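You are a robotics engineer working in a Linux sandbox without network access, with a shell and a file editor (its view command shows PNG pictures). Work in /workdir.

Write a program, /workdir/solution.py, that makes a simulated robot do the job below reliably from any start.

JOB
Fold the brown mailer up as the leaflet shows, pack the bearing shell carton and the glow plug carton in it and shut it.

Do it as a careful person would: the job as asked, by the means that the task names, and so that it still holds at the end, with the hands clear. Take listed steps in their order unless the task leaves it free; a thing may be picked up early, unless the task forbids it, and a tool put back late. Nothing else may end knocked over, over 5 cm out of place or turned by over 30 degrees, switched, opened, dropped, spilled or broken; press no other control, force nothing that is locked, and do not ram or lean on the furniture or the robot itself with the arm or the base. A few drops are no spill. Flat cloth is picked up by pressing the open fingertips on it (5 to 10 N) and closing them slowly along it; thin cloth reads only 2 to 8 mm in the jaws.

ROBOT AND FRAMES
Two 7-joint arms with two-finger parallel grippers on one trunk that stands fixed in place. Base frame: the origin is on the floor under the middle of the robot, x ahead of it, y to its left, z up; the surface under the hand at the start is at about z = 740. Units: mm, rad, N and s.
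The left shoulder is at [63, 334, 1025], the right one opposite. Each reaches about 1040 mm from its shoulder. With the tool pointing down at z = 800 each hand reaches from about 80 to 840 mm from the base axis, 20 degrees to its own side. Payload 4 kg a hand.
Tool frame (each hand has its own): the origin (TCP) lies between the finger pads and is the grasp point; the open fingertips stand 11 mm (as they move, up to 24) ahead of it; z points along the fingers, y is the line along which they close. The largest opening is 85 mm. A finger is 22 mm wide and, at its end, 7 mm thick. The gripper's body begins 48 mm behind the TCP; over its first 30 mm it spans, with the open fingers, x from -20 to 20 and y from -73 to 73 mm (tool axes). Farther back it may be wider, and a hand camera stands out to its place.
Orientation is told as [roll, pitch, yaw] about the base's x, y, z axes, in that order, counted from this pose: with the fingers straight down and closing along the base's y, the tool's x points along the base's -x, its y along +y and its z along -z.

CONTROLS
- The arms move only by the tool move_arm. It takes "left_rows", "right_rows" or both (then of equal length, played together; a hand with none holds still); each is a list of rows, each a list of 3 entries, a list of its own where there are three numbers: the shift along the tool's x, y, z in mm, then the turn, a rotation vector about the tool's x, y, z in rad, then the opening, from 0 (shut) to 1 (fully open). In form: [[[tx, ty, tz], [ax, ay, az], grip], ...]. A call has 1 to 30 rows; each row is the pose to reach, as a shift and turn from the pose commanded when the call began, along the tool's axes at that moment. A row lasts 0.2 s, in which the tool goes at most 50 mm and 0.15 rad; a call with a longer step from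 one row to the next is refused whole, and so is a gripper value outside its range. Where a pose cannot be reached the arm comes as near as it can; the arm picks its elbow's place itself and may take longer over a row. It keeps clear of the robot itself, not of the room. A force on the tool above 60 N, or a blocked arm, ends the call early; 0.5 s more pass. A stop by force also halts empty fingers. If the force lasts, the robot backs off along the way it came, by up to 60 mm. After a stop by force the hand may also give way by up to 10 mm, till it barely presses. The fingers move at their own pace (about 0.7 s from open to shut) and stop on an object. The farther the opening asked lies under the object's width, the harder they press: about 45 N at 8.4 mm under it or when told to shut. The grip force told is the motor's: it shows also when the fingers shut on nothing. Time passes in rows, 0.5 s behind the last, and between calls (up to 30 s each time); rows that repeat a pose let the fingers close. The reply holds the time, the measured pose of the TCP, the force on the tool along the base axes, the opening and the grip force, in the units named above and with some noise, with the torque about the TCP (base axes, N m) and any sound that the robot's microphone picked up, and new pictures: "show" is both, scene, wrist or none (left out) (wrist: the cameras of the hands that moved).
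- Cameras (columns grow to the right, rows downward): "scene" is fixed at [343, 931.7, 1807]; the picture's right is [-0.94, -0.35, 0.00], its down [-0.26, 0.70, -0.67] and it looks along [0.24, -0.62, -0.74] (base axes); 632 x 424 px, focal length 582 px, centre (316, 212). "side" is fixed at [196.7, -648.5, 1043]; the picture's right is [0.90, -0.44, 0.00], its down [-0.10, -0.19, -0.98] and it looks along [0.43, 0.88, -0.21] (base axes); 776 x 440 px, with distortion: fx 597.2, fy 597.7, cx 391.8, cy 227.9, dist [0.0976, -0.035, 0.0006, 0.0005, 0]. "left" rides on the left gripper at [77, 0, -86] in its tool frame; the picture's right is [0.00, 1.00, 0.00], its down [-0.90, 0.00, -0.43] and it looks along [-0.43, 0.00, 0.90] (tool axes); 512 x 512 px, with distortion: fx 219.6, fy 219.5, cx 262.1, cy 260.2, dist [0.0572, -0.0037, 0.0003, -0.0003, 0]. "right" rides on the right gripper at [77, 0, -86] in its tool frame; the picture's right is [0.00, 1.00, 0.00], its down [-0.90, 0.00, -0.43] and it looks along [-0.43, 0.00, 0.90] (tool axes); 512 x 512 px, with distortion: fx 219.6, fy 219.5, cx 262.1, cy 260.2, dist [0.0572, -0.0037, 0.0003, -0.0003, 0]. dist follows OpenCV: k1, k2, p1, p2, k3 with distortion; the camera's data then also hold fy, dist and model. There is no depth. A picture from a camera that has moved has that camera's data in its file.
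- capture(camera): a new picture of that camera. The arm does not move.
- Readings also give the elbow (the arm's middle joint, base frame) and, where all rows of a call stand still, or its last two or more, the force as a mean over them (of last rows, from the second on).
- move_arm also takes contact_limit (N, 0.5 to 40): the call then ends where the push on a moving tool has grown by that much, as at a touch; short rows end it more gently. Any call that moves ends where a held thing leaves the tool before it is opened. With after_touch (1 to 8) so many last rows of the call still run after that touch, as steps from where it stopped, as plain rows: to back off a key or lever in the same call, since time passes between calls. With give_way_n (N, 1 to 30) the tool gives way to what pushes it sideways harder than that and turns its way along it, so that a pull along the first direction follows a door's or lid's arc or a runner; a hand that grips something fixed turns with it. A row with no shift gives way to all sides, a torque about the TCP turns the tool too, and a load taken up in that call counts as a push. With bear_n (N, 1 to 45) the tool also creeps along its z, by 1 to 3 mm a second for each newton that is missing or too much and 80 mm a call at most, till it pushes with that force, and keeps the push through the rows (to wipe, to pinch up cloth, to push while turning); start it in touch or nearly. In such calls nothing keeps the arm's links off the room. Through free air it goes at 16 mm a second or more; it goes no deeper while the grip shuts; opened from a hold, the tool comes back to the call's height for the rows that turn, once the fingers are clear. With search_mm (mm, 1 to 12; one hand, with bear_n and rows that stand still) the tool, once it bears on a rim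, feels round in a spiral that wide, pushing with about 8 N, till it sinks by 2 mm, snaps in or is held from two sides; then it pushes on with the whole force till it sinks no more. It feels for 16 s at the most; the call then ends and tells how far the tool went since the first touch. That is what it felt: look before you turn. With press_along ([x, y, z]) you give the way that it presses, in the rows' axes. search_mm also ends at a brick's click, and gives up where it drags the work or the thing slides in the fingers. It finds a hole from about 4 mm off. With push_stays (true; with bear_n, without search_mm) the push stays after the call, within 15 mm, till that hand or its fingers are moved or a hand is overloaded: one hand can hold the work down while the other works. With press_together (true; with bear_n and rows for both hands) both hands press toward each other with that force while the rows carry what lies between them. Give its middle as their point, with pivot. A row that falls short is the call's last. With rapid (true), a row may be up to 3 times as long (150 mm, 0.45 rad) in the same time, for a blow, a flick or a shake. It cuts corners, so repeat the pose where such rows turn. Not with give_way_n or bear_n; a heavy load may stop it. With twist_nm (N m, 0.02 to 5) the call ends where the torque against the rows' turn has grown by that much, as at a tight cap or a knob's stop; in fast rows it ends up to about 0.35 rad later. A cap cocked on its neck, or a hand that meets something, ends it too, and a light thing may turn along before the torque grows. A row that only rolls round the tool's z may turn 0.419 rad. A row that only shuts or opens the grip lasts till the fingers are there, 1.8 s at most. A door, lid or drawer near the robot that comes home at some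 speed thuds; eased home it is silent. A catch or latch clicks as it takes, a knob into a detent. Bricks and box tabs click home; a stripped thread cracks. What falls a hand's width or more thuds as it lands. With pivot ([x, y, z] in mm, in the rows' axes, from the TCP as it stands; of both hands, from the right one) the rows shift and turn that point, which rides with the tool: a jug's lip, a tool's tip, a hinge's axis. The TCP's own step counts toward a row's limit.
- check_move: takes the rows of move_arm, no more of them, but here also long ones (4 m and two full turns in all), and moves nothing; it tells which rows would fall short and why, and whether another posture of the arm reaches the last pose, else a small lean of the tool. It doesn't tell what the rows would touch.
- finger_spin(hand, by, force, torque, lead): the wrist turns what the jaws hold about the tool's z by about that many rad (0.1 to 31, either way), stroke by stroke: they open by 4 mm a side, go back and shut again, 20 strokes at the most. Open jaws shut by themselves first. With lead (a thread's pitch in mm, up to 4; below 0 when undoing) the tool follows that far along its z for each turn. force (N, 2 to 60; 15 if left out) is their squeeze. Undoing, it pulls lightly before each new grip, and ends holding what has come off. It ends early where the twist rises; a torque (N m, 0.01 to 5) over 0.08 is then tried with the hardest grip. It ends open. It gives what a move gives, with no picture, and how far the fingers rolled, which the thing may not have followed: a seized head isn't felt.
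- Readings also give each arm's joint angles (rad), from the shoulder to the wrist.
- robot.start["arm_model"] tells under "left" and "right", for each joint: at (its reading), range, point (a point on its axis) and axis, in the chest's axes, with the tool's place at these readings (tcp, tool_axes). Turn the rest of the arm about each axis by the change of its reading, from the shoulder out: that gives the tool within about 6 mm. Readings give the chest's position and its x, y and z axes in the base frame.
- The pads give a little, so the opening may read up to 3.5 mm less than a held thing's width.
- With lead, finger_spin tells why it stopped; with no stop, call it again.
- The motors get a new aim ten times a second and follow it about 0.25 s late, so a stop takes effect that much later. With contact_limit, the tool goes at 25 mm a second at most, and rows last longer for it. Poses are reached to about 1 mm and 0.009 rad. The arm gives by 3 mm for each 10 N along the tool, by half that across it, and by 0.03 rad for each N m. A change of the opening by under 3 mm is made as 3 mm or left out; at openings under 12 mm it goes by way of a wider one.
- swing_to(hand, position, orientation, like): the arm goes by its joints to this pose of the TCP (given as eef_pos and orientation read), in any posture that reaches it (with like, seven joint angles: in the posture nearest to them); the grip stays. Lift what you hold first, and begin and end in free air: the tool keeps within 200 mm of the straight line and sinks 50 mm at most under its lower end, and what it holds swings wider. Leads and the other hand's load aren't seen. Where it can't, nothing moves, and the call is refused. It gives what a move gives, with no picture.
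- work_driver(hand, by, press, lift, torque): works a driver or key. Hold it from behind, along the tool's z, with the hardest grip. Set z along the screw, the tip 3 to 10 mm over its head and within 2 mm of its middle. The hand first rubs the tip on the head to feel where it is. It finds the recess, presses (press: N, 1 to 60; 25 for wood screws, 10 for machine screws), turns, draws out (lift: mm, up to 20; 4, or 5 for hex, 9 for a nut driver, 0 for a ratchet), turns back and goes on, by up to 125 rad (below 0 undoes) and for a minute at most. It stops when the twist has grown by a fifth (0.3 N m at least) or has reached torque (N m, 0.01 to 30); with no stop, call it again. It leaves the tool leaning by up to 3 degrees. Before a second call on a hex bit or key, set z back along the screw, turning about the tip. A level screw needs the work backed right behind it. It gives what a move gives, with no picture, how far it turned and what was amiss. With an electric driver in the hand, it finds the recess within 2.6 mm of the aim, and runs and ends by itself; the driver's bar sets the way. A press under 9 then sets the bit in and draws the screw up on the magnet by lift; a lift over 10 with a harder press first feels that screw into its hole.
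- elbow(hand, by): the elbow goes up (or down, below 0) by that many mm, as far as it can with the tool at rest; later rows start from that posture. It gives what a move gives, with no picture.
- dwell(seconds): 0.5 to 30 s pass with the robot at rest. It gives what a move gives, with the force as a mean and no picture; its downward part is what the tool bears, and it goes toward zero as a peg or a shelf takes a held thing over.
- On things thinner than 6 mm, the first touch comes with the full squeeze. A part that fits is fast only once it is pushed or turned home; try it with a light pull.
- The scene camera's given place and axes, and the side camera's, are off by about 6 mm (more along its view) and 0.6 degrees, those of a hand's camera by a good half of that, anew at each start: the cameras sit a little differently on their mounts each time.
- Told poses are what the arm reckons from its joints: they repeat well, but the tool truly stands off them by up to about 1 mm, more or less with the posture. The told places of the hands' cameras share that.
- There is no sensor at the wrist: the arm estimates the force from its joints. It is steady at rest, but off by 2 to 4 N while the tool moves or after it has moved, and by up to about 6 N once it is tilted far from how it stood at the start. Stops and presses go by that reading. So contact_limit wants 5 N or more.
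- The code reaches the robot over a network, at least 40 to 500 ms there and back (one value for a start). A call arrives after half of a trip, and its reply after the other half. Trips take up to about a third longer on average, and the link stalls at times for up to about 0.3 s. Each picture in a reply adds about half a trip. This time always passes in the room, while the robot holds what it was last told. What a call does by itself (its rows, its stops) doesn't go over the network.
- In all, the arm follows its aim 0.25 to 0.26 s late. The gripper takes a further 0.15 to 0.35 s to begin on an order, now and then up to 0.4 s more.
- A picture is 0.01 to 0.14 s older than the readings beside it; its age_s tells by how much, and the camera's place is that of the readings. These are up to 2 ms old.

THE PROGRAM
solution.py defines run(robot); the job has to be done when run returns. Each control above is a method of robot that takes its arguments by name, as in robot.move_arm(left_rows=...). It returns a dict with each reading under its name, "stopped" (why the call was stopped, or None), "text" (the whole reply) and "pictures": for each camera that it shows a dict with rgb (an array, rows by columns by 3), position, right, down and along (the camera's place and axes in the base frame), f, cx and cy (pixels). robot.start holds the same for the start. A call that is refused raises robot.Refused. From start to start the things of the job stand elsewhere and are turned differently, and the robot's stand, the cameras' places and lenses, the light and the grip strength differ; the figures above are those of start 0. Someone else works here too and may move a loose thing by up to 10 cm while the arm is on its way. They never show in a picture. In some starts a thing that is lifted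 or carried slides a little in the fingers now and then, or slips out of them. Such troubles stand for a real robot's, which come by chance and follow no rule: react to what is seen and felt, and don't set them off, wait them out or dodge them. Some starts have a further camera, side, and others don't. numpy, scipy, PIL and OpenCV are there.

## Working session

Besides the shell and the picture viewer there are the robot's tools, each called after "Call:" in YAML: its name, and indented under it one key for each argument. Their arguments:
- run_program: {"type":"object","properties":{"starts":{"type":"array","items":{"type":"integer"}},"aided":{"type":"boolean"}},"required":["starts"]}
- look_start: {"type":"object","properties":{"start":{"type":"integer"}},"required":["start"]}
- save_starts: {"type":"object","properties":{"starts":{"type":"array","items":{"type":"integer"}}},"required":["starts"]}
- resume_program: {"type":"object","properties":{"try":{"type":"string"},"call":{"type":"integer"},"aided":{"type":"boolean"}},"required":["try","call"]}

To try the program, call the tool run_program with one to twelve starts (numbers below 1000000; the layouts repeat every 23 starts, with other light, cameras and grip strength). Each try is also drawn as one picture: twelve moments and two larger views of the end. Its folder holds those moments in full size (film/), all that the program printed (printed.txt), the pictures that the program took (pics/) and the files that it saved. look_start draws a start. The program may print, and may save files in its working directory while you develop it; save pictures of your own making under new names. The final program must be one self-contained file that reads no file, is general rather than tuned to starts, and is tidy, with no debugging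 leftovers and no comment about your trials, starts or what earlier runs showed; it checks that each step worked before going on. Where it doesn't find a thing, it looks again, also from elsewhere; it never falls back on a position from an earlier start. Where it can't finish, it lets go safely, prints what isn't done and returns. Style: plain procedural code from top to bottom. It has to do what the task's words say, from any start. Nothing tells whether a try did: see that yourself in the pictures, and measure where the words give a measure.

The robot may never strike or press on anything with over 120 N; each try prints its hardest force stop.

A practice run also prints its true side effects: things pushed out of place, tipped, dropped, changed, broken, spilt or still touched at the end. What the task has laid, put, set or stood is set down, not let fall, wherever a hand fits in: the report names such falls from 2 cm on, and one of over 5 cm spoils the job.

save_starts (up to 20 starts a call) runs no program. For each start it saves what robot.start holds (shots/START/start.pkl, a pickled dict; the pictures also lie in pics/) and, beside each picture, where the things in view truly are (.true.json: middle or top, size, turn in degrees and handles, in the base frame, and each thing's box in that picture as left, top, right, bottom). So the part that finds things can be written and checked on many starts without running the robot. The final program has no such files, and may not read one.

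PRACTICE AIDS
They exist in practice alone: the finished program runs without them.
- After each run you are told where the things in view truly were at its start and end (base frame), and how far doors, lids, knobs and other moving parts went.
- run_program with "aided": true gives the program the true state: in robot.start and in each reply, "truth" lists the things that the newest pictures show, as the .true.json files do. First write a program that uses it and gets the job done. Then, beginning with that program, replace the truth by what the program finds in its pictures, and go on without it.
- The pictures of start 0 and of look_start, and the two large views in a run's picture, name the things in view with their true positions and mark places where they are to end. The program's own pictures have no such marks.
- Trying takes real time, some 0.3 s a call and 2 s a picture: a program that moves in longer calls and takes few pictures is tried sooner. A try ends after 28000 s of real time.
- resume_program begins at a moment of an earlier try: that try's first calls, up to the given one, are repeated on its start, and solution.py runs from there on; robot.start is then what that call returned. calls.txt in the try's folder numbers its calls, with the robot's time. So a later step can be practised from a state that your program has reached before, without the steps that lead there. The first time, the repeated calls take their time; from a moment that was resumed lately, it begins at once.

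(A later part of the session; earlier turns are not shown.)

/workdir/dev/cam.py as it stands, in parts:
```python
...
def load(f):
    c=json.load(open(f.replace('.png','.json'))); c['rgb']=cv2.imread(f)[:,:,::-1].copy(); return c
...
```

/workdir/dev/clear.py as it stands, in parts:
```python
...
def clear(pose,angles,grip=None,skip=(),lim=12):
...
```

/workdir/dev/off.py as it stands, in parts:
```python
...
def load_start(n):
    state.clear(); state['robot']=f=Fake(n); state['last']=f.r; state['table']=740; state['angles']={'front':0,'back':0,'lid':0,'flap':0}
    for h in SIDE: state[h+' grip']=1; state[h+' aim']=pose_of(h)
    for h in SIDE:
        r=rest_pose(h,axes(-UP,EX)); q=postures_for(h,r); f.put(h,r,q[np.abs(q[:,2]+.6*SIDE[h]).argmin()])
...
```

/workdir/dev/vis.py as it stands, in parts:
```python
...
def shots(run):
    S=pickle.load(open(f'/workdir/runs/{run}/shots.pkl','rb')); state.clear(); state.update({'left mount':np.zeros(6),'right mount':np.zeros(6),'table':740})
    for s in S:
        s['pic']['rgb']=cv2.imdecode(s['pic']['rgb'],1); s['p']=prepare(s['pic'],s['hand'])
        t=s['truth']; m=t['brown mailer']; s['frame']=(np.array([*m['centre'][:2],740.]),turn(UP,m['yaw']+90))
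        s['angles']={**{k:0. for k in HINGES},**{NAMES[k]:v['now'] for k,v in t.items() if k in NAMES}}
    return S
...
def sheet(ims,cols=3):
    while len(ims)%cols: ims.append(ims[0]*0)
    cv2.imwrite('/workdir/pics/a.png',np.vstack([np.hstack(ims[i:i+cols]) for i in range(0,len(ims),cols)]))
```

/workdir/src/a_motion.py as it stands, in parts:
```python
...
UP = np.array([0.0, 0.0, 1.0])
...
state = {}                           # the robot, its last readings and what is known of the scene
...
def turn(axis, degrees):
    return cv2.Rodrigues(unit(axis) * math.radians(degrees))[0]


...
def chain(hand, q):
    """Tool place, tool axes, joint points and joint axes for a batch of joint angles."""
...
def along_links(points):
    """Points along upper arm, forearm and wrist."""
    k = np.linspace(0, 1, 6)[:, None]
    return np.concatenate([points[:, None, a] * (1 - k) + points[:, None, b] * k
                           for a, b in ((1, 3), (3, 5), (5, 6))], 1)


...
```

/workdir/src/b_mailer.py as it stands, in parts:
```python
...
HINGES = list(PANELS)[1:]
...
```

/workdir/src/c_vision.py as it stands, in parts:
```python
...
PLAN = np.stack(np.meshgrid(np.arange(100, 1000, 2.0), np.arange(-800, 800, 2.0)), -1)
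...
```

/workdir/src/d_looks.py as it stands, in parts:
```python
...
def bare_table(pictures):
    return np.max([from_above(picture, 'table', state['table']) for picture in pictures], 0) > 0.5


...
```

View /workdir/pics/a.png

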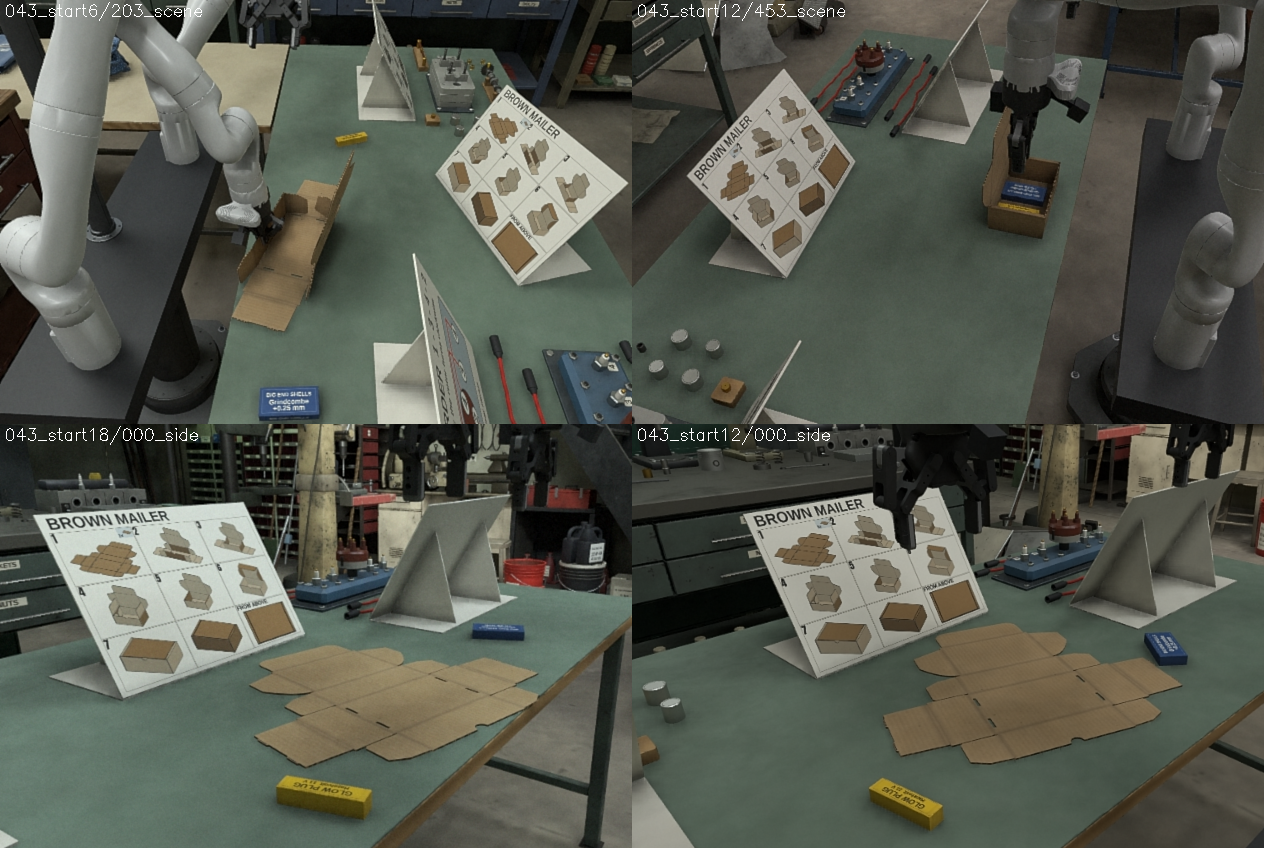

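```bash
cd /workdir && python - <<'P'
import json,glob,pickle
for s in range(23):
    T={}
    for f in glob.glob(f'shots/{s}/pics/*.true.json'):
        for t in json.load(open(f))['things']: T[t['name']]=t
    print(s,*[f"{n[:6]} {t['centre'][0]:.0f},{t['centre'][1]:.0f} y{t['yaw']:.0f} {[round(v) for v in t['size']]}" for n,t in sorted(T.items()) if t['size'][2]>100 and 'mailer' not in n])
P
cat dev/clear.py | head -40; python - <<'P'
import pickle,numpy as np
m=pickle.load(open('/workdir/shots/0/start.pkl','rb'))['arm_model']['right']
print(np.round(m['range'],2).tolist()); print(np.round(m['point']).tolist(),m['tcp'])
P
```

```text
def boxpts(x,y,d,st=4):
    g=[np.linspace(a,b,max(2,int(abs(b-a)/st)+1)) for a,b in (x,y,d)]
    P=np.stack(np.meshgrid(*g),-1).reshape(-1,3); e=sum((P[:,i]==g[i][0])|(P[:,i]==g[i][-1]) for i in range(3)); return P[e>0]
def gripper(grip):
    w=42.5*grip; tip=reach_of_tips(grip); out={}
    for s in (1,-1):
        P=np.vstack([boxpts((-11,11),(w,w+np.interp(d,[0,38,54],[7,13,25])),(tip-d-2,tip-d),3) for d in range(0,38,2)]); P[:,1]*=s; out['pad%+d'%s]=P
        K=[]
        for d in range(38,100,3):
            z=tip-d; o=np.interp(z,[-76,-65+25*grip,tip-54,tip-38],[61+12*grip,61+12*grip,min(73,w+25),w+13]); 
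            K.append(boxpts((-20,20) if d>50 else (-13,13),(w if z>-48 else 0,o),(z-1,z)))
        P=np.vstack(K); P[:,1]*=s; out['knuckle%+d'%s]=P
    a=np.linspace(0,6.3,60); out['body']=np.vstack([np.c_[45*np.cos(a),45*np.sin(a),a*0+z] for z in range(-80,-300,-5)]+[np.c_[30*np.cos(a),30*np.sin(a),a*0-78]])
    out['box']=boxpts((-52,-20),(-25,25),(-150,-80)); out['cam']=boxpts((45,97),(-17,17),(-118,-72)); out['module']=boxpts((30,75),(-48,48),(-190,-150))
    return out
def clear(pose,angles,grip=None,skip=(),lim=12):
    grip=pose[2] if len(pose)>2 else grip or 0; pl=fold(angles); res=[]
    for part,P in gripper(grip).items():
        Q=(P@pose[1].T+pose[0]-state['mailer'][0])@state['mailer'][1]
        if Q[:,2].min()<(24 if 'pad' not in part else 2): res.append((Q[:,2].min(),part,'table'))
        for name,(par,pt,ax,ol) in PANELS.items():
            R,t=pl[name]; L=(Q-t)@R; L=L[np.abs(L[:,2]-1.5)<lim+2]
            if not len(L): continue
            o=np.array(ol,float); a=o; b=np.roll(o,-1,0); e=b-a; v=L[:,None,:2]-a
            tt=np.clip((v*e).sum(2)/(e*e).sum(1),0,1); dd=np.linalg.norm(v-tt[...,None]*e,axis=2).min(1)
            cr=((a[:,1]>L[:,None,1])!=(b[:,1]>L[:,None,1]))&(L[:,None,0]<a[:,0]+(L[:,None,1]-a[:,1])*e[:,0]/(e[:,1]+1e-9))
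            dd[cr.sum(1)%2==1]=0; d=np.hypot(dd,np.maximum(0,np.abs(L[:,2]-1.5)-1.5)).min()
            if d<lim: res.append((d,part,name if isinstance(name,str) else name[0]+'%+d'%name[1]))
    return ' '.join(f'{p}/{n}={d:.0f}' for d,p,n in sorted(res,key=lambda r:r[0]) if not any(k in n for k in skip))
[[-3.05, 3.05], [-2.2, 2.2], [-3.05, 3.05], [0.03, 2.53], [-3.05, 3.05], [-2.04, 2.04], [-3.05, 3.05]]
[[60.0, -330.0, -128.0], [61.0, -335.0, 0.0], [136.0, -322.0, 196.0], [206.0, -297.0, 393.0], [366.0, -164.0, 376.0], [449.0, -99.0, 366.0], [449.0, -99.0, 199.0]] [449.2, -99.2, 56.9]Traceback (most recent call last):
  File "<stdin>", line 6, in <module>
KeyError: 'size'
```

```bash
cd /workdir && python - <<'P'
import json,glob,pickle
for s in range(23):
    T={}
    for f in glob.glob(f'shots/{s}/pics/*.true.json'):
        for t in json.load(open(f))['things']: T[t['name']]=t
    print(s,*[f"{n[:6]} {t['centre'][0]:.0f},{t['centre'][1]:.0f} y{t['yaw']:.0f}" for n,t in sorted(T.items()) if t.get('size',[0,0,0])[2]>100 and 'mailer' not in n])
print([(n,t) for n,t in T.items() if 'chart' in n or 'leaf' in n])
P
cat > dev/v12.py <<'P'
exec(open('dev/vis.py').read())
ims=[]
for r in (0,1,3,6,12,13,18,20):
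  S=shots(f'043_start{r}'); B=[s for s in S if s['believed'].get('surveyed')][0]['believed']; state.update(B); pictures=[s['p'] for s in S[:6]]; bare=bare_table(pictures)
  print(r,B['table'].round(1),B['ahead'],PLAN[0, (bare.mean(0) > 0.4 * bare.mean(0).max()).argmax(), 0],B['spots'][1],B['spots'][-1],B['left mount'][:3],B['right mount'][:3])
  im=np.dstack([bare*0,bare*160,bare*90]).astype(np.uint8).copy(); im[::50]=90; im[:,::50]=90
  ims.append(cv2.resize(im,None,fx=.6,fy=.6,interpolation=cv2.INTER_AREA))
sheet(ims,4)
P
python dev/v12.py
```

```text
0 739.5 469.1 414.0 [492. 472.] [ 506. -460.] [-1.33 -4.39  6.51] [-3.61 -2.72  2.88]
1 739.6 380.0 210.0 [356. 460.] [ 356. -460.] [ 1.22 -2.64 14.44] [ 4.45  2.19 -9.79]
3 739.9 472.5 412.0 [510. 460.] [ 510. -460.] [ 2.72 -4.92 11.25] [ 2.4  -6.95  0.96]
6 739.5 430.0 312.0 [456. 460.] [ 456. -460.] [-2.53 -1.61  9.68] [-1.55  0.46  4.35]
12 739.5 430.0 312.0 [464. 460.] [ 464. -460.] [-0.1  -2.21 -0.67] [ 1.42 -3.51  6.3 ]
13 739.6 430.0 360.0 [480. 460.] [ 480. -460.] [ 1.21 -3.21  0.78] [ 0.97 -0.53  5.38]
18 739.6 515.0 460.0 [560. 460.] [ 560. -460.] [-0.39 -2.18  3.45] [ 0.33  1.99 -1.4 ]
20 739.8 470.8 412.0 [508. 460.] [ 508. -460.] [ 0.17 -1.28  3.55] [-0.59 -2.75 -0.41]Traceback (most recent call last):
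  File "<stdin>", line 6, in <module>
IndexError: list index out of range
```

View /workdir/pics/a.png

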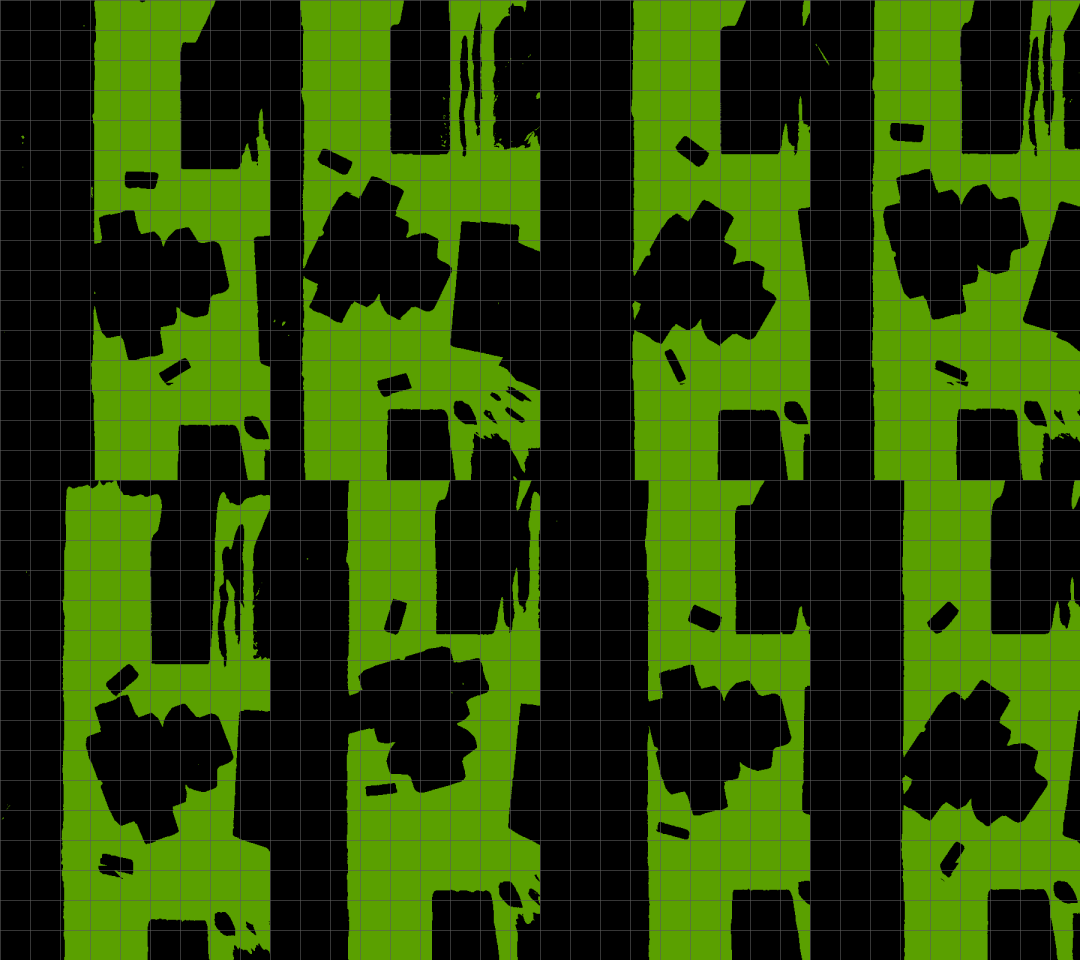

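```bash
cd /workdir && python - <<'P'
import json,glob,pickle
for s in range(23):
    T={}
    for f in glob.glob(f'shots/{s}/pics/*.true.json'):
        for t in json.load(open(f))['things']: T[t['name']]=t
    print(s,*[f"{n[:4]} {t['centre'][0]:.0f},{t['centre'][1]:.0f} y{t['yaw']:.0f}" for n,t in sorted(T.items()) if 'chart' in n or 'leaf' in n or 'card' in n])
    if s==1: X=T
print([(n,t.get('size'),t['centre']) for n,t in X.items() if 'mailer' not in n])
P
```

```text
0
1 leaf 817,152 y-85
2
3
4
5
6
7
8
9
10
11
12
13
14
15
16
17
18
19
20
21
22
[('bearing shell carton', [105.0, 52.0, 20.0], [319.0, -261.0, 750.0]), ('glow plug carton', [100.0, 24.0, 22.0], [509.0, 471.0, 751.0]), ('leaflet', [420.0, 193.0, 265.0], [817.0, 152.0, 873.0])]
```

```bash
cd /workdir && cat > dev/o7.py <<'P'
# reach and chart clearance of the side jobs over work places
exec(open('/workdir/dev/off.py').read())
PTS=[]
_why=why
def why(hand,q):
    tcp,R,pts,_=chain(hand,q); k=np.linspace(0,1,6)[:,None]
    P=np.concatenate([along_links(pts),(tcp-60*R[:,:,2])[:,None]*(1-k)+pts[:,None,6]*k,(tcp+R@[60,0,-95])[:,None],(tcp+R@[45,0,-170])[:,None]],1).reshape(-1,3); PTS.append(P)
    return _why(hand,q)
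def gap(P,edge,yend):
    z=P[:,2]-740; return np.sqrt(np.maximum(0,edge+290+55*np.clip(z/265,0,1)-P[:,0])**2+np.maximum(0,P[:,1]-yend)**2+np.maximum(0,z-265)**2).min()-50
def one(c):
    s=-1; load_start(0); f=state['robot']; place=(np.array([c[0],c[1],740.]),turn(UP,c[2])); state.update(holder=0,packed=[],locked=[],expected={},mailer=place,angles={**dict.fromkeys(HINGES,0.),'front':85,'back':77})
    globals().update(look_at_mailer=lambda *a:0,check_place=lambda *a:0,place_for=lambda s:place,pinches=lambda h:True); old=f.move_arm
    def mv(**k):
        r=old(**k); state['clicks']=2
        if k.get('contact_limit') in (10,8,25): r['stopped']=None
        return r
    f.move_arm=mv; out=[]; G=[]
    for name,op,a in (('h',hold_at,(-s,place)),('be',fold_ear,(1,s)),('fe',fold_ear,(-1,s)),('si',fold_side,(s,)),('fl',crease_flap,(s,)),('w',fold_wing,(s,))):
        if name=='fl': state['angles']['back']=88
        PTS.clear(); w=f.worst; w.clear(); op(*a); k=min((k for k in w if 'go_to_rest' not in k or 'miss' in k),key=w.get); out.append((w[k],name+':'+k.split()[0])); G.append((name,np.vstack(PTS)))
    return f"{c} {min(out)[0]:.2f} {min(out)[1]:9}"+' '.join('%4.0f%-2s'%min((gap(P,e,y),n) for n,P in G) for e,y in((210,-290),(210,-190),(310,-190),(360,-190),(410,-190)))
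import multiprocessing as mp
with mp.Pool(2,maxtasksperchild=1) as p:
    for r in p.imap(one,eval(sys.argv[1])): print(r)
P
time python dev/o7.py "[(x,y,a) for x in (330,380,430) for y in (25,110) for a in (-14,-7,0,7,14)]"
```

```text
(330, 25, -14) -45.06 fl:rmiss   20fl   20fl  120fl  170fl  220fl
(330, 25, -7) -0.36 fl:rq4     44fl   44fl  144fl  194fl  244fl
(330, 25, 0) -0.17 fl:rq4     36be   26be  126be  176be  226be
(330, 25, 7) -0.02 fl:rq4     -0w    -6be   94be  144be  194be
(330, 25, 14) -0.00 si:lq4    -50w   -50w    46w    96w   145w 
(330, 110, -14) -26.96 fl:rmiss   34fl   32fl  130fl  180fl  229fl
(330, 110, -7) -0.35 fl:rq6     31fe   31fe  131fe  181fe  231fe
(330, 110, 0) -0.12 fl:rq4     51w    32be  129be  178be  228be
(330, 110, 7) -0.12 si:lq4     -0w    -0w   100be  149be  199be
(330, 110, 14) -0.15 si:lq4    -50w   -50w    46w    96w   145w 
(380, 25, -14) -0.33 fe:rq4     35fl   29be  129be  178fl  228fl
(380, 25, -7) -0.18 fl:rq4     19be    3be  103be  153be  203be
(380, 25, 0) -0.01 fl:rq4    -13be  -24be   76be  126be  176be
(380, 25, 7) -2.62 si:rmiss  -50w   -50be   44be   94be  144be
(380, 25, 14) 0.08 be:rmiss  -50be  -50be   -4w    46w    96w 
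(380, 110, -14) -0.23 fe:rq4     22fl   22fl  122fl  172fl  222fl
(380, 110, -7) -0.09 fl:rq4     47w    13be  111be  160be  210be
(380, 110, 0) 0.01 si:rmast    2w   -16be   80be  129be  178be
(380, 110, 7) -0.02 si:lq4    -50w   -50w    50w   100be  149be
(380, 110, 14) -0.06 si:lq4    -50w   -50be   -4w    46w    96w 
(430, 25, -14) -0.12 fl:rq4      2be  -21be   79be  129be  179be
(430, 25, -7) 0.01 fl:rq4    -26be  -45be   53be  103be  153be
(430, 25, 0) 0.11 si:rq5    -50be  -50be   26be   76be  126be
(430, 25, 7) 0.09 si:rmast  -50be  -50be   -6be   44be   94be
(430, 25, 14) 0.18 si:rmast  -50be  -50be  -50w    -4w    46w 
(430, 110, -14) -0.06 fe:rq4     35fl   -4be   94be  144be  193be
(430, 110, -7) 0.05 si:rmast   -3w   -33be   61be  111be  160be
(430, 110, 0) 0.15 fe:rq4    -48w   -50be   32be   80be  129be
(430, 110, 7) 0.13 si:lq4    -50w   -50be    0w    50w   100be
(430, 110, 14) 0.08 si:rq5    -50w   -50be  -50w    -4w    46w 
real	0m34.314s
user	1m4.790s
sys	0m0.582s
```

```bash
cd /workdir && python - <<'P'
s=open('dev/o7.py').read()
s=s.replace("""    return f"{c} {min(out)[0]:.2f}""","""    return c,out,{(e,y):[gap(P,e,y) for n,P in G] for e in(210,260,310,360,410) for y in(-290,-190)}
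    return f"{c} {min(out)[0]:.2f}""").replace("    for r in p.imap(one,eval(sys.argv[1])): print(r)","    pickle.dump(p.map(one,eval(sys.argv[1]),1),open('/tmp/places.pkl','wb'))")
open('dev/o8.py','w').write(s)
P
time python dev/o8.py "[(x,y,a) for x in (340,370,400,430,460) for y in (25,80,135,200) for a in (-14,-7,0,7,14)]"
cat > dev/o9.py <<'P'
import pickle,numpy as np
R=pickle.load(open('/tmp/places.pkl','rb'))
for key in R[0][2]:
    for name,ops,ymax in (('ears',(0,1,2),140),('side',(0,3),140),('all3',(0,1,2,3),140),('wing',(0,5),300)):
        L=sorted(((min(min(o[i][0] for i in ops),min(g[key][i] for i in ops)/300),c,min(o[i] for i in ops),min(g[key][i] for i in ops)) for c,o,g in R if c[1]<=ymax),reverse=True)
        print(key,name,*[f'| {c} {o[0]:.2f}{o[1]} {g:.0f}' for v,c,o,g in L[:3]])
P
python dev/o9.py
```

```text
(210, -290) ears | (430, 135, -7) 0.08fe:rq4 16 | (460, 135, -14) 0.04fe:rq4 27 | (400, 135, 14) 0.03h:lq4 12
(210, -290) side | (460, 25, -14) 0.18si:rq4 94 | (460, 25, -7) 0.16si:rmast 59 | (460, 80, -7) 0.15si:rq5 70
(210, -290) all3 | (430, 135, -7) 0.05si:rmast 16 | (460, 135, -14) 0.04fe:rq4 27 | (400, 135, 0) 0.04si:rmast 1
(210, -290) wing | (430, 200, -14) 0.19h:lq4 69 | (430, 135, -14) 0.21w:rq4 49 | (370, 25, -7) 0.20h:lq4 39
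(210, -190) ears | (400, 135, -7) -0.01fe:rq4 4 | (370, 135, 0) -0.02h:lq4 -0 | (430, 135, -14) -0.04fe:rq4 7
(210, -190) side | (460, 25, -14) 0.18si:rq4 86 | (460, 25, -7) 0.16si:rmast 55 | (460, 80, -7) 0.15si:rq5 55
(210, -190) all3 | (400, 135, -7) -0.01fe:rq4 4 | (430, 135, -14) -0.04fe:rq4 7 | (400, 80, -7) -0.04fe:rq4 -11
(210, -190) wing | (430, 200, -14) 0.19h:lq4 38 | (400, 135, -14) 0.12w:rq4 46 | (340, 25, -7) 0.11w:rq4 55
(260, -290) ears | (460, 135, -7) 0.16fe:rq4 33 | (430, 135, -7) 0.08fe:rq4 59 | (370, 80, 7) 0.08h:lq4 21
(260, -290) side | (460, 135, 0) 0.24h:lq4 88 | (460, 80, 0) 0.20si:rmast 77 | (460, 25, -14) 0.18si:rq4 143
(260, -290) all3 | (460, 135, -7) 0.14si:rmast 33 | (430, 135, 0) 0.14si:rmast 19 | (400, 25, 0) 0.07si:rq5 17
(260, -290) wing | (460, 135, -14) 0.30h:lq6 68 | (430, 135, -14) 0.21w:rq4 97 | (430, 25, -14) 0.22w:rq4 62
(260, -190) ears | (430, 135, -7) 0.08fe:rq4 22 | (400, 135, 0) 0.06h:lq4 19 | (460, 135, -14) 0.04fe:rq4 25
(260, -190) side | (460, 135, 0) 0.24h:lq4 72 | (460, 80, 0) 0.20si:rmast 70 | (460, 25, -14) 0.18si:rq4 133
(260, -190) all3 | (430, 135, -7) 0.05si:rmast 22 | (460, 135, -14) 0.04fe:rq4 25 | (400, 135, 0) 0.04si:rmast 19
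(260, -190) wing | (430, 135, -14) 0.21w:rq4 65 | (370, 25, -7) 0.20h:lq4 75 | (430, 200, -14) 0.19h:lq4 86
(310, -290) ears | (460, 135, -7) 0.16fe:rq4 77 | (430, 135, 0) 0.15h:lq4 67 | (430, 80, 0) 0.14fe:rq4 50
(310, -290) side | (460, 135, 0) 0.24h:lq4 137 | (460, 80, 7) 0.23si:rmast 84 | (460, 25, 7) 0.21si:rmast 81
(310, -290) all3 | (430, 135, 0) 0.14si:rmast 67 | (460, 135, -7) 0.14si:rmast 77 | (460, 135, 0) 0.22fe:rq1 38
(310, -290) wing | (460, 135, -14) 0.30h:lq6 115 | (460, 80, -14) 0.30w:rq4 98 | (400, 25, -7) 0.28h:lq4 108
(310, -190) ears | (460, 135, -7) 0.16fe:rq4 41 | (430, 135, 0) 0.15h:lq4 38 | (340, 25, 14) 0.11be:rq4 54
(310, -190) side | (460, 135, 0) 0.24h:lq4 121 | (460, 80, 7) 0.23si:rmast 81 | (460, 25, 7) 0.21si:rmast 81
(310, -190) all3 | (460, 135, -7) 0.14si:rmast 41 | (430, 135, 0) 0.14si:rmast 38 | (370, 25, 7) 0.10be:rq4 54
(310, -190) wing | (400, 25, -7) 0.28h:lq4 95 | (460, 135, -14) 0.30h:lq6 84 | (430, 80, -7) 0.24h:lq4 70
(360, -290) ears | (460, 80, 0) 0.23fe:rq4 70 | (460, 135, 0) 0.22fe:rq1 86 | (430, 80, 7) 0.20h:lq4 60
(360, -290) side | (460, 135, 0) 0.24h:lq4 186 | (460, 80, 7) 0.23si:rmast 134 | (460, 25, 7) 0.21si:rmast 131
(360, -290) all3 | (460, 135, 0) 0.22fe:rq1 86 | (460, 80, 0) 0.20si:rmast 70 | (460, 135, 7) 0.18si:rmast 45
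(360, -290) wing | (460, 80, -7) 0.32h:lq4 109 | (430, 25, 0) 0.35h:lq4 94 | (460, 135, -14) 0.30h:lq6 163
(360, -190) ears | (460, 135, 0) 0.22fe:rq1 58 | (400, 25, 7) 0.18be:rq4 74 | (430, 25, 0) 0.17be:rq4 76
(360, -190) side | (460, 135, 0) 0.24h:lq4 171 | (460, 80, 7) 0.23si:rmast 131 | (460, 25, 7) 0.21si:rmast 131
(360, -190) all3 | (460, 135, 0) 0.22fe:rq1 58 | (460, 80, 0) 0.20si:rmast 46 | (430, 80, 7) 0.14si:rq5 46
(360, -190) wing | (460, 135, -14) 0.30h:lq6 131 | (460, 80, -7) 0.32h:lq4 90 | (430, 25, 0) 0.35h:lq4 89
(410, -290) ears | (460, 80, 7) 0.28h:lq4 80 | (430, 25, 7) 0.27be:rq4 102 | (400, 25, 14) 0.26h:lq4 97
(410, -290) side | (460, 135, 0) 0.24h:lq4 235 | (460, 80, 7) 0.23si:rmast 184 | (460, 25, 7) 0.21si:rmast 181
(410, -290) all3 | (460, 80, 7) 0.23si:rmast 80 | (460, 135, 0) 0.22fe:rq1 132 | (460, 25, 7) 0.21si:rmast 72
(410, -290) wing | (460, 25, 0) 0.41w:rq5 114 | (430, 25, 0) 0.35h:lq4 144 | (460, 80, -7) 0.32h:lq4 158
(410, -190) ears | (430, 25, 7) 0.27be:rq4 94 | (400, 25, 14) 0.26h:lq4 94 | (460, 80, 0) 0.23fe:rq4 96
(410, -190) side | (460, 135, 0) 0.24h:lq4 221 | (460, 80, 7) 0.23si:rmast 181 | (460, 25, 7) 0.21si:rmast 181
(410, -190) all3 | (460, 80, 7) 0.23si:rmast 65 | (460, 135, 0) 0.22fe:rq1 106 | (460, 25, 7) 0.21si:rmast 64
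(410, -190) wing | (460, 25, 0) 0.41w:rq5 109 | (430, 25, 0) 0.35h:lq4 139 | (460, 80, -7) 0.32h:lq4 140
real	1m43.286s
user	3m19.282s
sys	0m2.082s
```

```bash
cd /workdir && ls && wc -l src/*.py dev/*.py && cat src/a_motion.py
```

```text
__pycache__
dev
lg
mk
pics
runs
shots
solution.py
src
start0
summ.py
   232 src/a_motion.py
    88 src/b_mailer.py
   340 src/c_vision.py
   126 src/d_looks.py
   436 src/e_folds.py
   107 src/f_pack.py
    64 src/g_main.py
    52 dev/aided.py
    14 dev/cam.py
    29 dev/clear.py
    20 dev/col.py
    14 dev/e1.py
    13 dev/e2.py
    17 dev/e3.py
    22 dev/fitik.py
    12 dev/lay.py
    16 dev/mont.py
    12 dev/o1.py
    21 dev/o2.py
    15 dev/o3.py
    26 dev/o4.py
    11 dev/o5.py
    20 dev/o6.py
    25 dev/o7.py
    26 dev/o8.py
     6 dev/o9.py
    48 dev/off.py
    16 dev/outl.py
     7 dev/outl2.py
     8 dev/pics.py
     9 dev/show.py
    11 dev/top.py
     7 dev/v1.py
     9 dev/v10.py
     6 dev/v11.py
     8 dev/v12.py
    13 dev/v2.py
    15 dev/v3.py
     9 dev/v4.py
     8 dev/v5.py
    18 dev/v6.py
     3 dev/v7.py
     9 dev/v8.py
    14 dev/v9.py
    23 dev/vis.py
    47 dev/watch.py
    50 dev/x.py
  2102 total
import math

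import cv2
import numpy as np
from scipy.optimize import least_squares
from scipy.spatial.transform import Rotation

UP = np.array([0.0, 0.0, 1.0])
EX, EY = np.array([1.0, 0.0, 0.0]), np.array([0.0, 1.0, 0.0])
TOOL_DOWN = np.diag([-1.0, 1.0, -1.0])
WRIST = 309.0                        # wrist centre behind the TCP
SIDE = {'left': 1, 'right': -1}
HAND = {1: 'left', -1: 'right'}

state = {}                           # the robot, its last readings and what is known of the scene


class Trouble(Exception):
    """A step could not be done."""


# ---------------------------------------------------------------- geometry

def unit(v):
    v = np.asarray(v, float)
    return v / np.linalg.norm(v)


def turn(axis, degrees):
    return cv2.Rodrigues(unit(axis) * math.radians(degrees))[0]


def sind(degrees):
    return math.sin(math.radians(degrees))


def cosd(degrees):
    return math.cos(math.radians(degrees))


def axes(fingers, camera):
    """Tool axes with the fingers along one direction and the camera side toward another."""
    z = unit(fingers)
    y = unit(np.cross(z, camera))
    return np.column_stack([np.cross(y, z), y, z])


def reach_of_tips(grip):
    """How far the fingertips stand ahead of the TCP at this opening."""
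    return math.sqrt(57.5 ** 2 - (42.5 * grip - 5.5) ** 2) - 33.0


def between(start, keys, step=45.0, swing=0.14):
    """Evenly spaced poses from start through the key poses; the grip goes along where both ends name one."""
    poses = []
    for end in keys:
        spin = Rotation.from_matrix(start[1].T @ end[1]).as_rotvec()
        n = max(1, math.ceil(max(np.linalg.norm(end[0] - start[0]) / step, np.linalg.norm(spin) / swing)))
        for k in range(1, n + 1):
            poses.append((start[0] + (end[0] - start[0]) * k / n,
                          start[1] @ Rotation.from_rotvec(spin * k / n).as_matrix(),
                          *[a + (b - a) * k / n for a, b in zip(start[2:] or end[2:], end[2:])]))
        start = end
    return poses


def shifted(pose, by):
    return (pose[0] + np.asarray(by, float), *pose[1:])


def drawn_back(pose, by):
    return shifted(pose, -by * pose[1][:, 2])


# ---------------------------------------------------------------- arm postures

def chain(hand, q):
    """Tool place, tool axes, joint points and joint axes for a batch of joint angles."""
    model = state['robot'].start['arm_model'][hand]
    R = np.tile(np.eye(3), (len(q), 1, 1))
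    t = np.tile(np.array(state['robot'].start['chest position'], float), (len(q), 1))
    points, hinges = [], []
    for j in range(7):
        axis, point = unit(model['axis'][j]), np.array(model['point'][j])
        points.append(R @ point + t)
        hinges.append(R @ axis)
        R = R @ Rotation.from_rotvec(np.outer(q[:, j] - model['at'][j], axis)).as_matrix()
        t = points[-1] - R @ point
    return (R @ np.array(model['tcp']) + t, R @ np.array(model['tool_axes']).T,
            np.stack(points, 1), np.stack(hinges, 1))


def follow(hand, q, pose, rounds, free=np.ones(7)):
    """Least-motion joint steps toward a pose, as the arm takes them."""
    for _ in range(rounds):
        tcp, R, points, hinges = chain(hand, q)
        error = np.hstack([(pose[0] - tcp) / 400, Rotation.from_matrix(pose[1] @ R.transpose(0, 2, 1)).as_rotvec()])
        Jt = np.concatenate([np.cross(hinges, tcp[:, None] - points) / 400, hinges], 2) * free[:, None]
        step = (Jt @ np.linalg.solve(Jt.transpose(0, 2, 1) @ Jt + 1e-4 * np.eye(6), error[..., None]))[..., 0]
        q = q + step * np.minimum(1, 0.35 / (np.abs(step).max(1, keepdims=True) + 1e-9))
    return q, np.linalg.norm(error, axis=1) * 400, points


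def along_links(points):
    """Points along upper arm, forearm and wrist."""
    k = np.linspace(0, 1, 6)[:, None]
    return np.concatenate([points[:, None, a] * (1 - k) + points[:, None, b] * k
                           for a, b in ((1, 3), (3, 5), (5, 6))], 1)


def postures_for(hand, pose):
    """Joint angles that reach the pose, with various elbows and both ways of the wrist."""
    seeds = np.array([[-0.4 * elbow, 0.5, elbow, 1.4, roll, bend, spin]
                      for elbow in np.linspace(-1.2, 1.2, 13)
                      for roll, bend in ((0, 1.2), (3, -1.2), (1.5, 1), (-1.5, 1), (1.5, -1), (-1.5, -1))
                      for spin in (0, 3)])
    q, error, _ = follow(hand, seeds, pose, 40, np.array([1.0, 1, 0, 1, 1, 1, 1]))
    q = (q[error < 1] + math.pi) % (2 * math.pi) - math.pi
    return q[np.unique(q.round(1), axis=0, return_index=True)[1]]


def rest_pose(hand, R):
    """Where a hand waits and changes its posture: high up on its own side."""
    return np.array([400.0, 300.0 * SIDE[hand], 1430.0]) + WRIST * R[:, 2], R


def best_posture(hand, keys, other_angles=None):
    """The posture at rest that keeps most leeway (about rad) along the key poses: leeway, posture, last posture."""
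    low, high = np.array(state['robot'].start['arm_model'][hand]['range']).T
    other = HAND[-SIDE[hand]]
    other_angles = state['last'][other + '_joint angles'] if other_angles is None else other_angles
    other_links = along_links(chain(other, np.array([other_angles]))[2])[0]
    rest = rest_pose(hand, keys[0][1])
    q = at_rest = postures_for(hand, rest)
    leeway, inward, poses = np.full(len(q), 0.5), np.zeros(len(q)), between(rest, keys, 30, 0.1)
    for pose in poses:
        q, error, points = follow(hand, q, pose, 3)
        links = along_links(points)
        apart = np.linalg.norm(links[:, :, None] - other_links, axis=3).min((1, 2))
        leeway = np.min([leeway, np.minimum(q - low, high - q).min(1), 0.6 - error / 3,
                         0.05 + 0.6 * np.abs(q[:, 5]), (apart - 110) / 200, (points[:, 3, 2] - 980) / 200,
                         (np.hypot(links[..., 0] + 20, links[..., 1]).min(1) - 100) / 200], 0)
        inward += -SIDE[hand] * points[:, 3, 1] / len(poses)
    swing = np.abs(at_rest - state['last'][hand + '_joint angles']).max(1)
    best = (np.minimum(leeway, 0.25) - inward / 3000 - swing / 80).argmax()
    return leeway[best], at_rest[best], q[best]


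# ---------------------------------------------------------------- moving

def keep(reply):
    state['last'] = reply
    state['clicks'] = state.get('clicks', 0) + sum(line.count('click') for line in reply['text'].split('\n')
                                                   if line.startswith('heard'))
    return reply


def pose_of(hand):
    last = state['last']
    return (np.array(last[hand + '_eef_pos'], float),
            Rotation.from_euler('xyz', last[hand + '_orientation']).as_matrix() @ TOOL_DOWN)


def force_on(hand):
    return np.array(state['last'][hand + '_force'], float)


def wait(seconds):
    return keep(state['robot'].dwell(seconds=seconds))


def play_hands(paths, loaded=False, **how):
    """Run equally long lists of poses as rows. Returns whether an arm was stopped.

    Rows count from the pose last commanded. In free air that is taken to be the measured one; an arm that
    is loaded stands off it, so there the last aim is used."""
    for first in range(0, len(next(iter(paths.values()))), 30):
        rows = {}
        for hand, poses in paths.items():
            p, R = state[hand + ' aim'] if loaded or first else pose_of(hand)
            rows[hand + '_rows'] = []
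            for pose in poses[first:first + 30]:
                state[hand + ' aim'] = pose[:2]
                if len(pose) > 2:
                    state[hand + ' grip'] = float(pose[2])
                rows[hand + '_rows'].append([(R.T @ (pose[0] - p)).tolist(),
                                             Rotation.from_matrix(R.T @ pose[1]).as_rotvec().tolist(),
                                             state[hand + ' grip']])
        if keep(state['robot'].move_arm(**rows, **how))['stopped']:
            for hand in paths:
                state[hand + ' aim'] = pose_of(hand)
            return True
    return False


def play(hand, poses, grip=None, **how):
    return play_hands({hand: poses if grip is None else [(*pose[:2], grip) for pose in poses]}, **how)


def move(hand, keys, grip=None, step=40.0, swing=0.11, **how):
    start = state[hand + ' aim'] if how.get('loaded') else pose_of(hand)
    return play(hand, between(start, keys, step, swing), grip, **how)


def move_freely(hand, keys, grip=None, **how):
    """A move on which nothing should be met."""
    if move(hand, keys, grip, **how):
        raise Trouble('the %s hand was stopped on its way' % hand)


def set_grip(hand, grip):
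    play(hand, [state[hand + ' aim']] * 5, grip, loaded=True)


def gap_of(hand):
    return state['last'][hand + '_finger_gap']


def take_posture(hand, keys):
    """From the rest pose, take the posture that suits these key poses best and go to the first."""
    rest = rest_pose(hand, keys[0][1])
    posture = best_posture(hand, keys)[1]
    keep(state['robot'].swing_to(hand=hand, position=rest[0].tolist(), like=posture.tolist(),
                                 orientation=Rotation.from_matrix(rest[1] @ TOOL_DOWN).as_euler('xyz').tolist()))
    move_freely(hand, keys[:1])


def go_to_rest(hand, *ways):
    """Leave by these shifts, one after the other, and go to the rest pose."""
    for way in ways:
        move(hand, [shifted(pose_of(hand), way)], step=25)
    move(hand, [rest_pose(hand, pose_of(hand)[1])])
```

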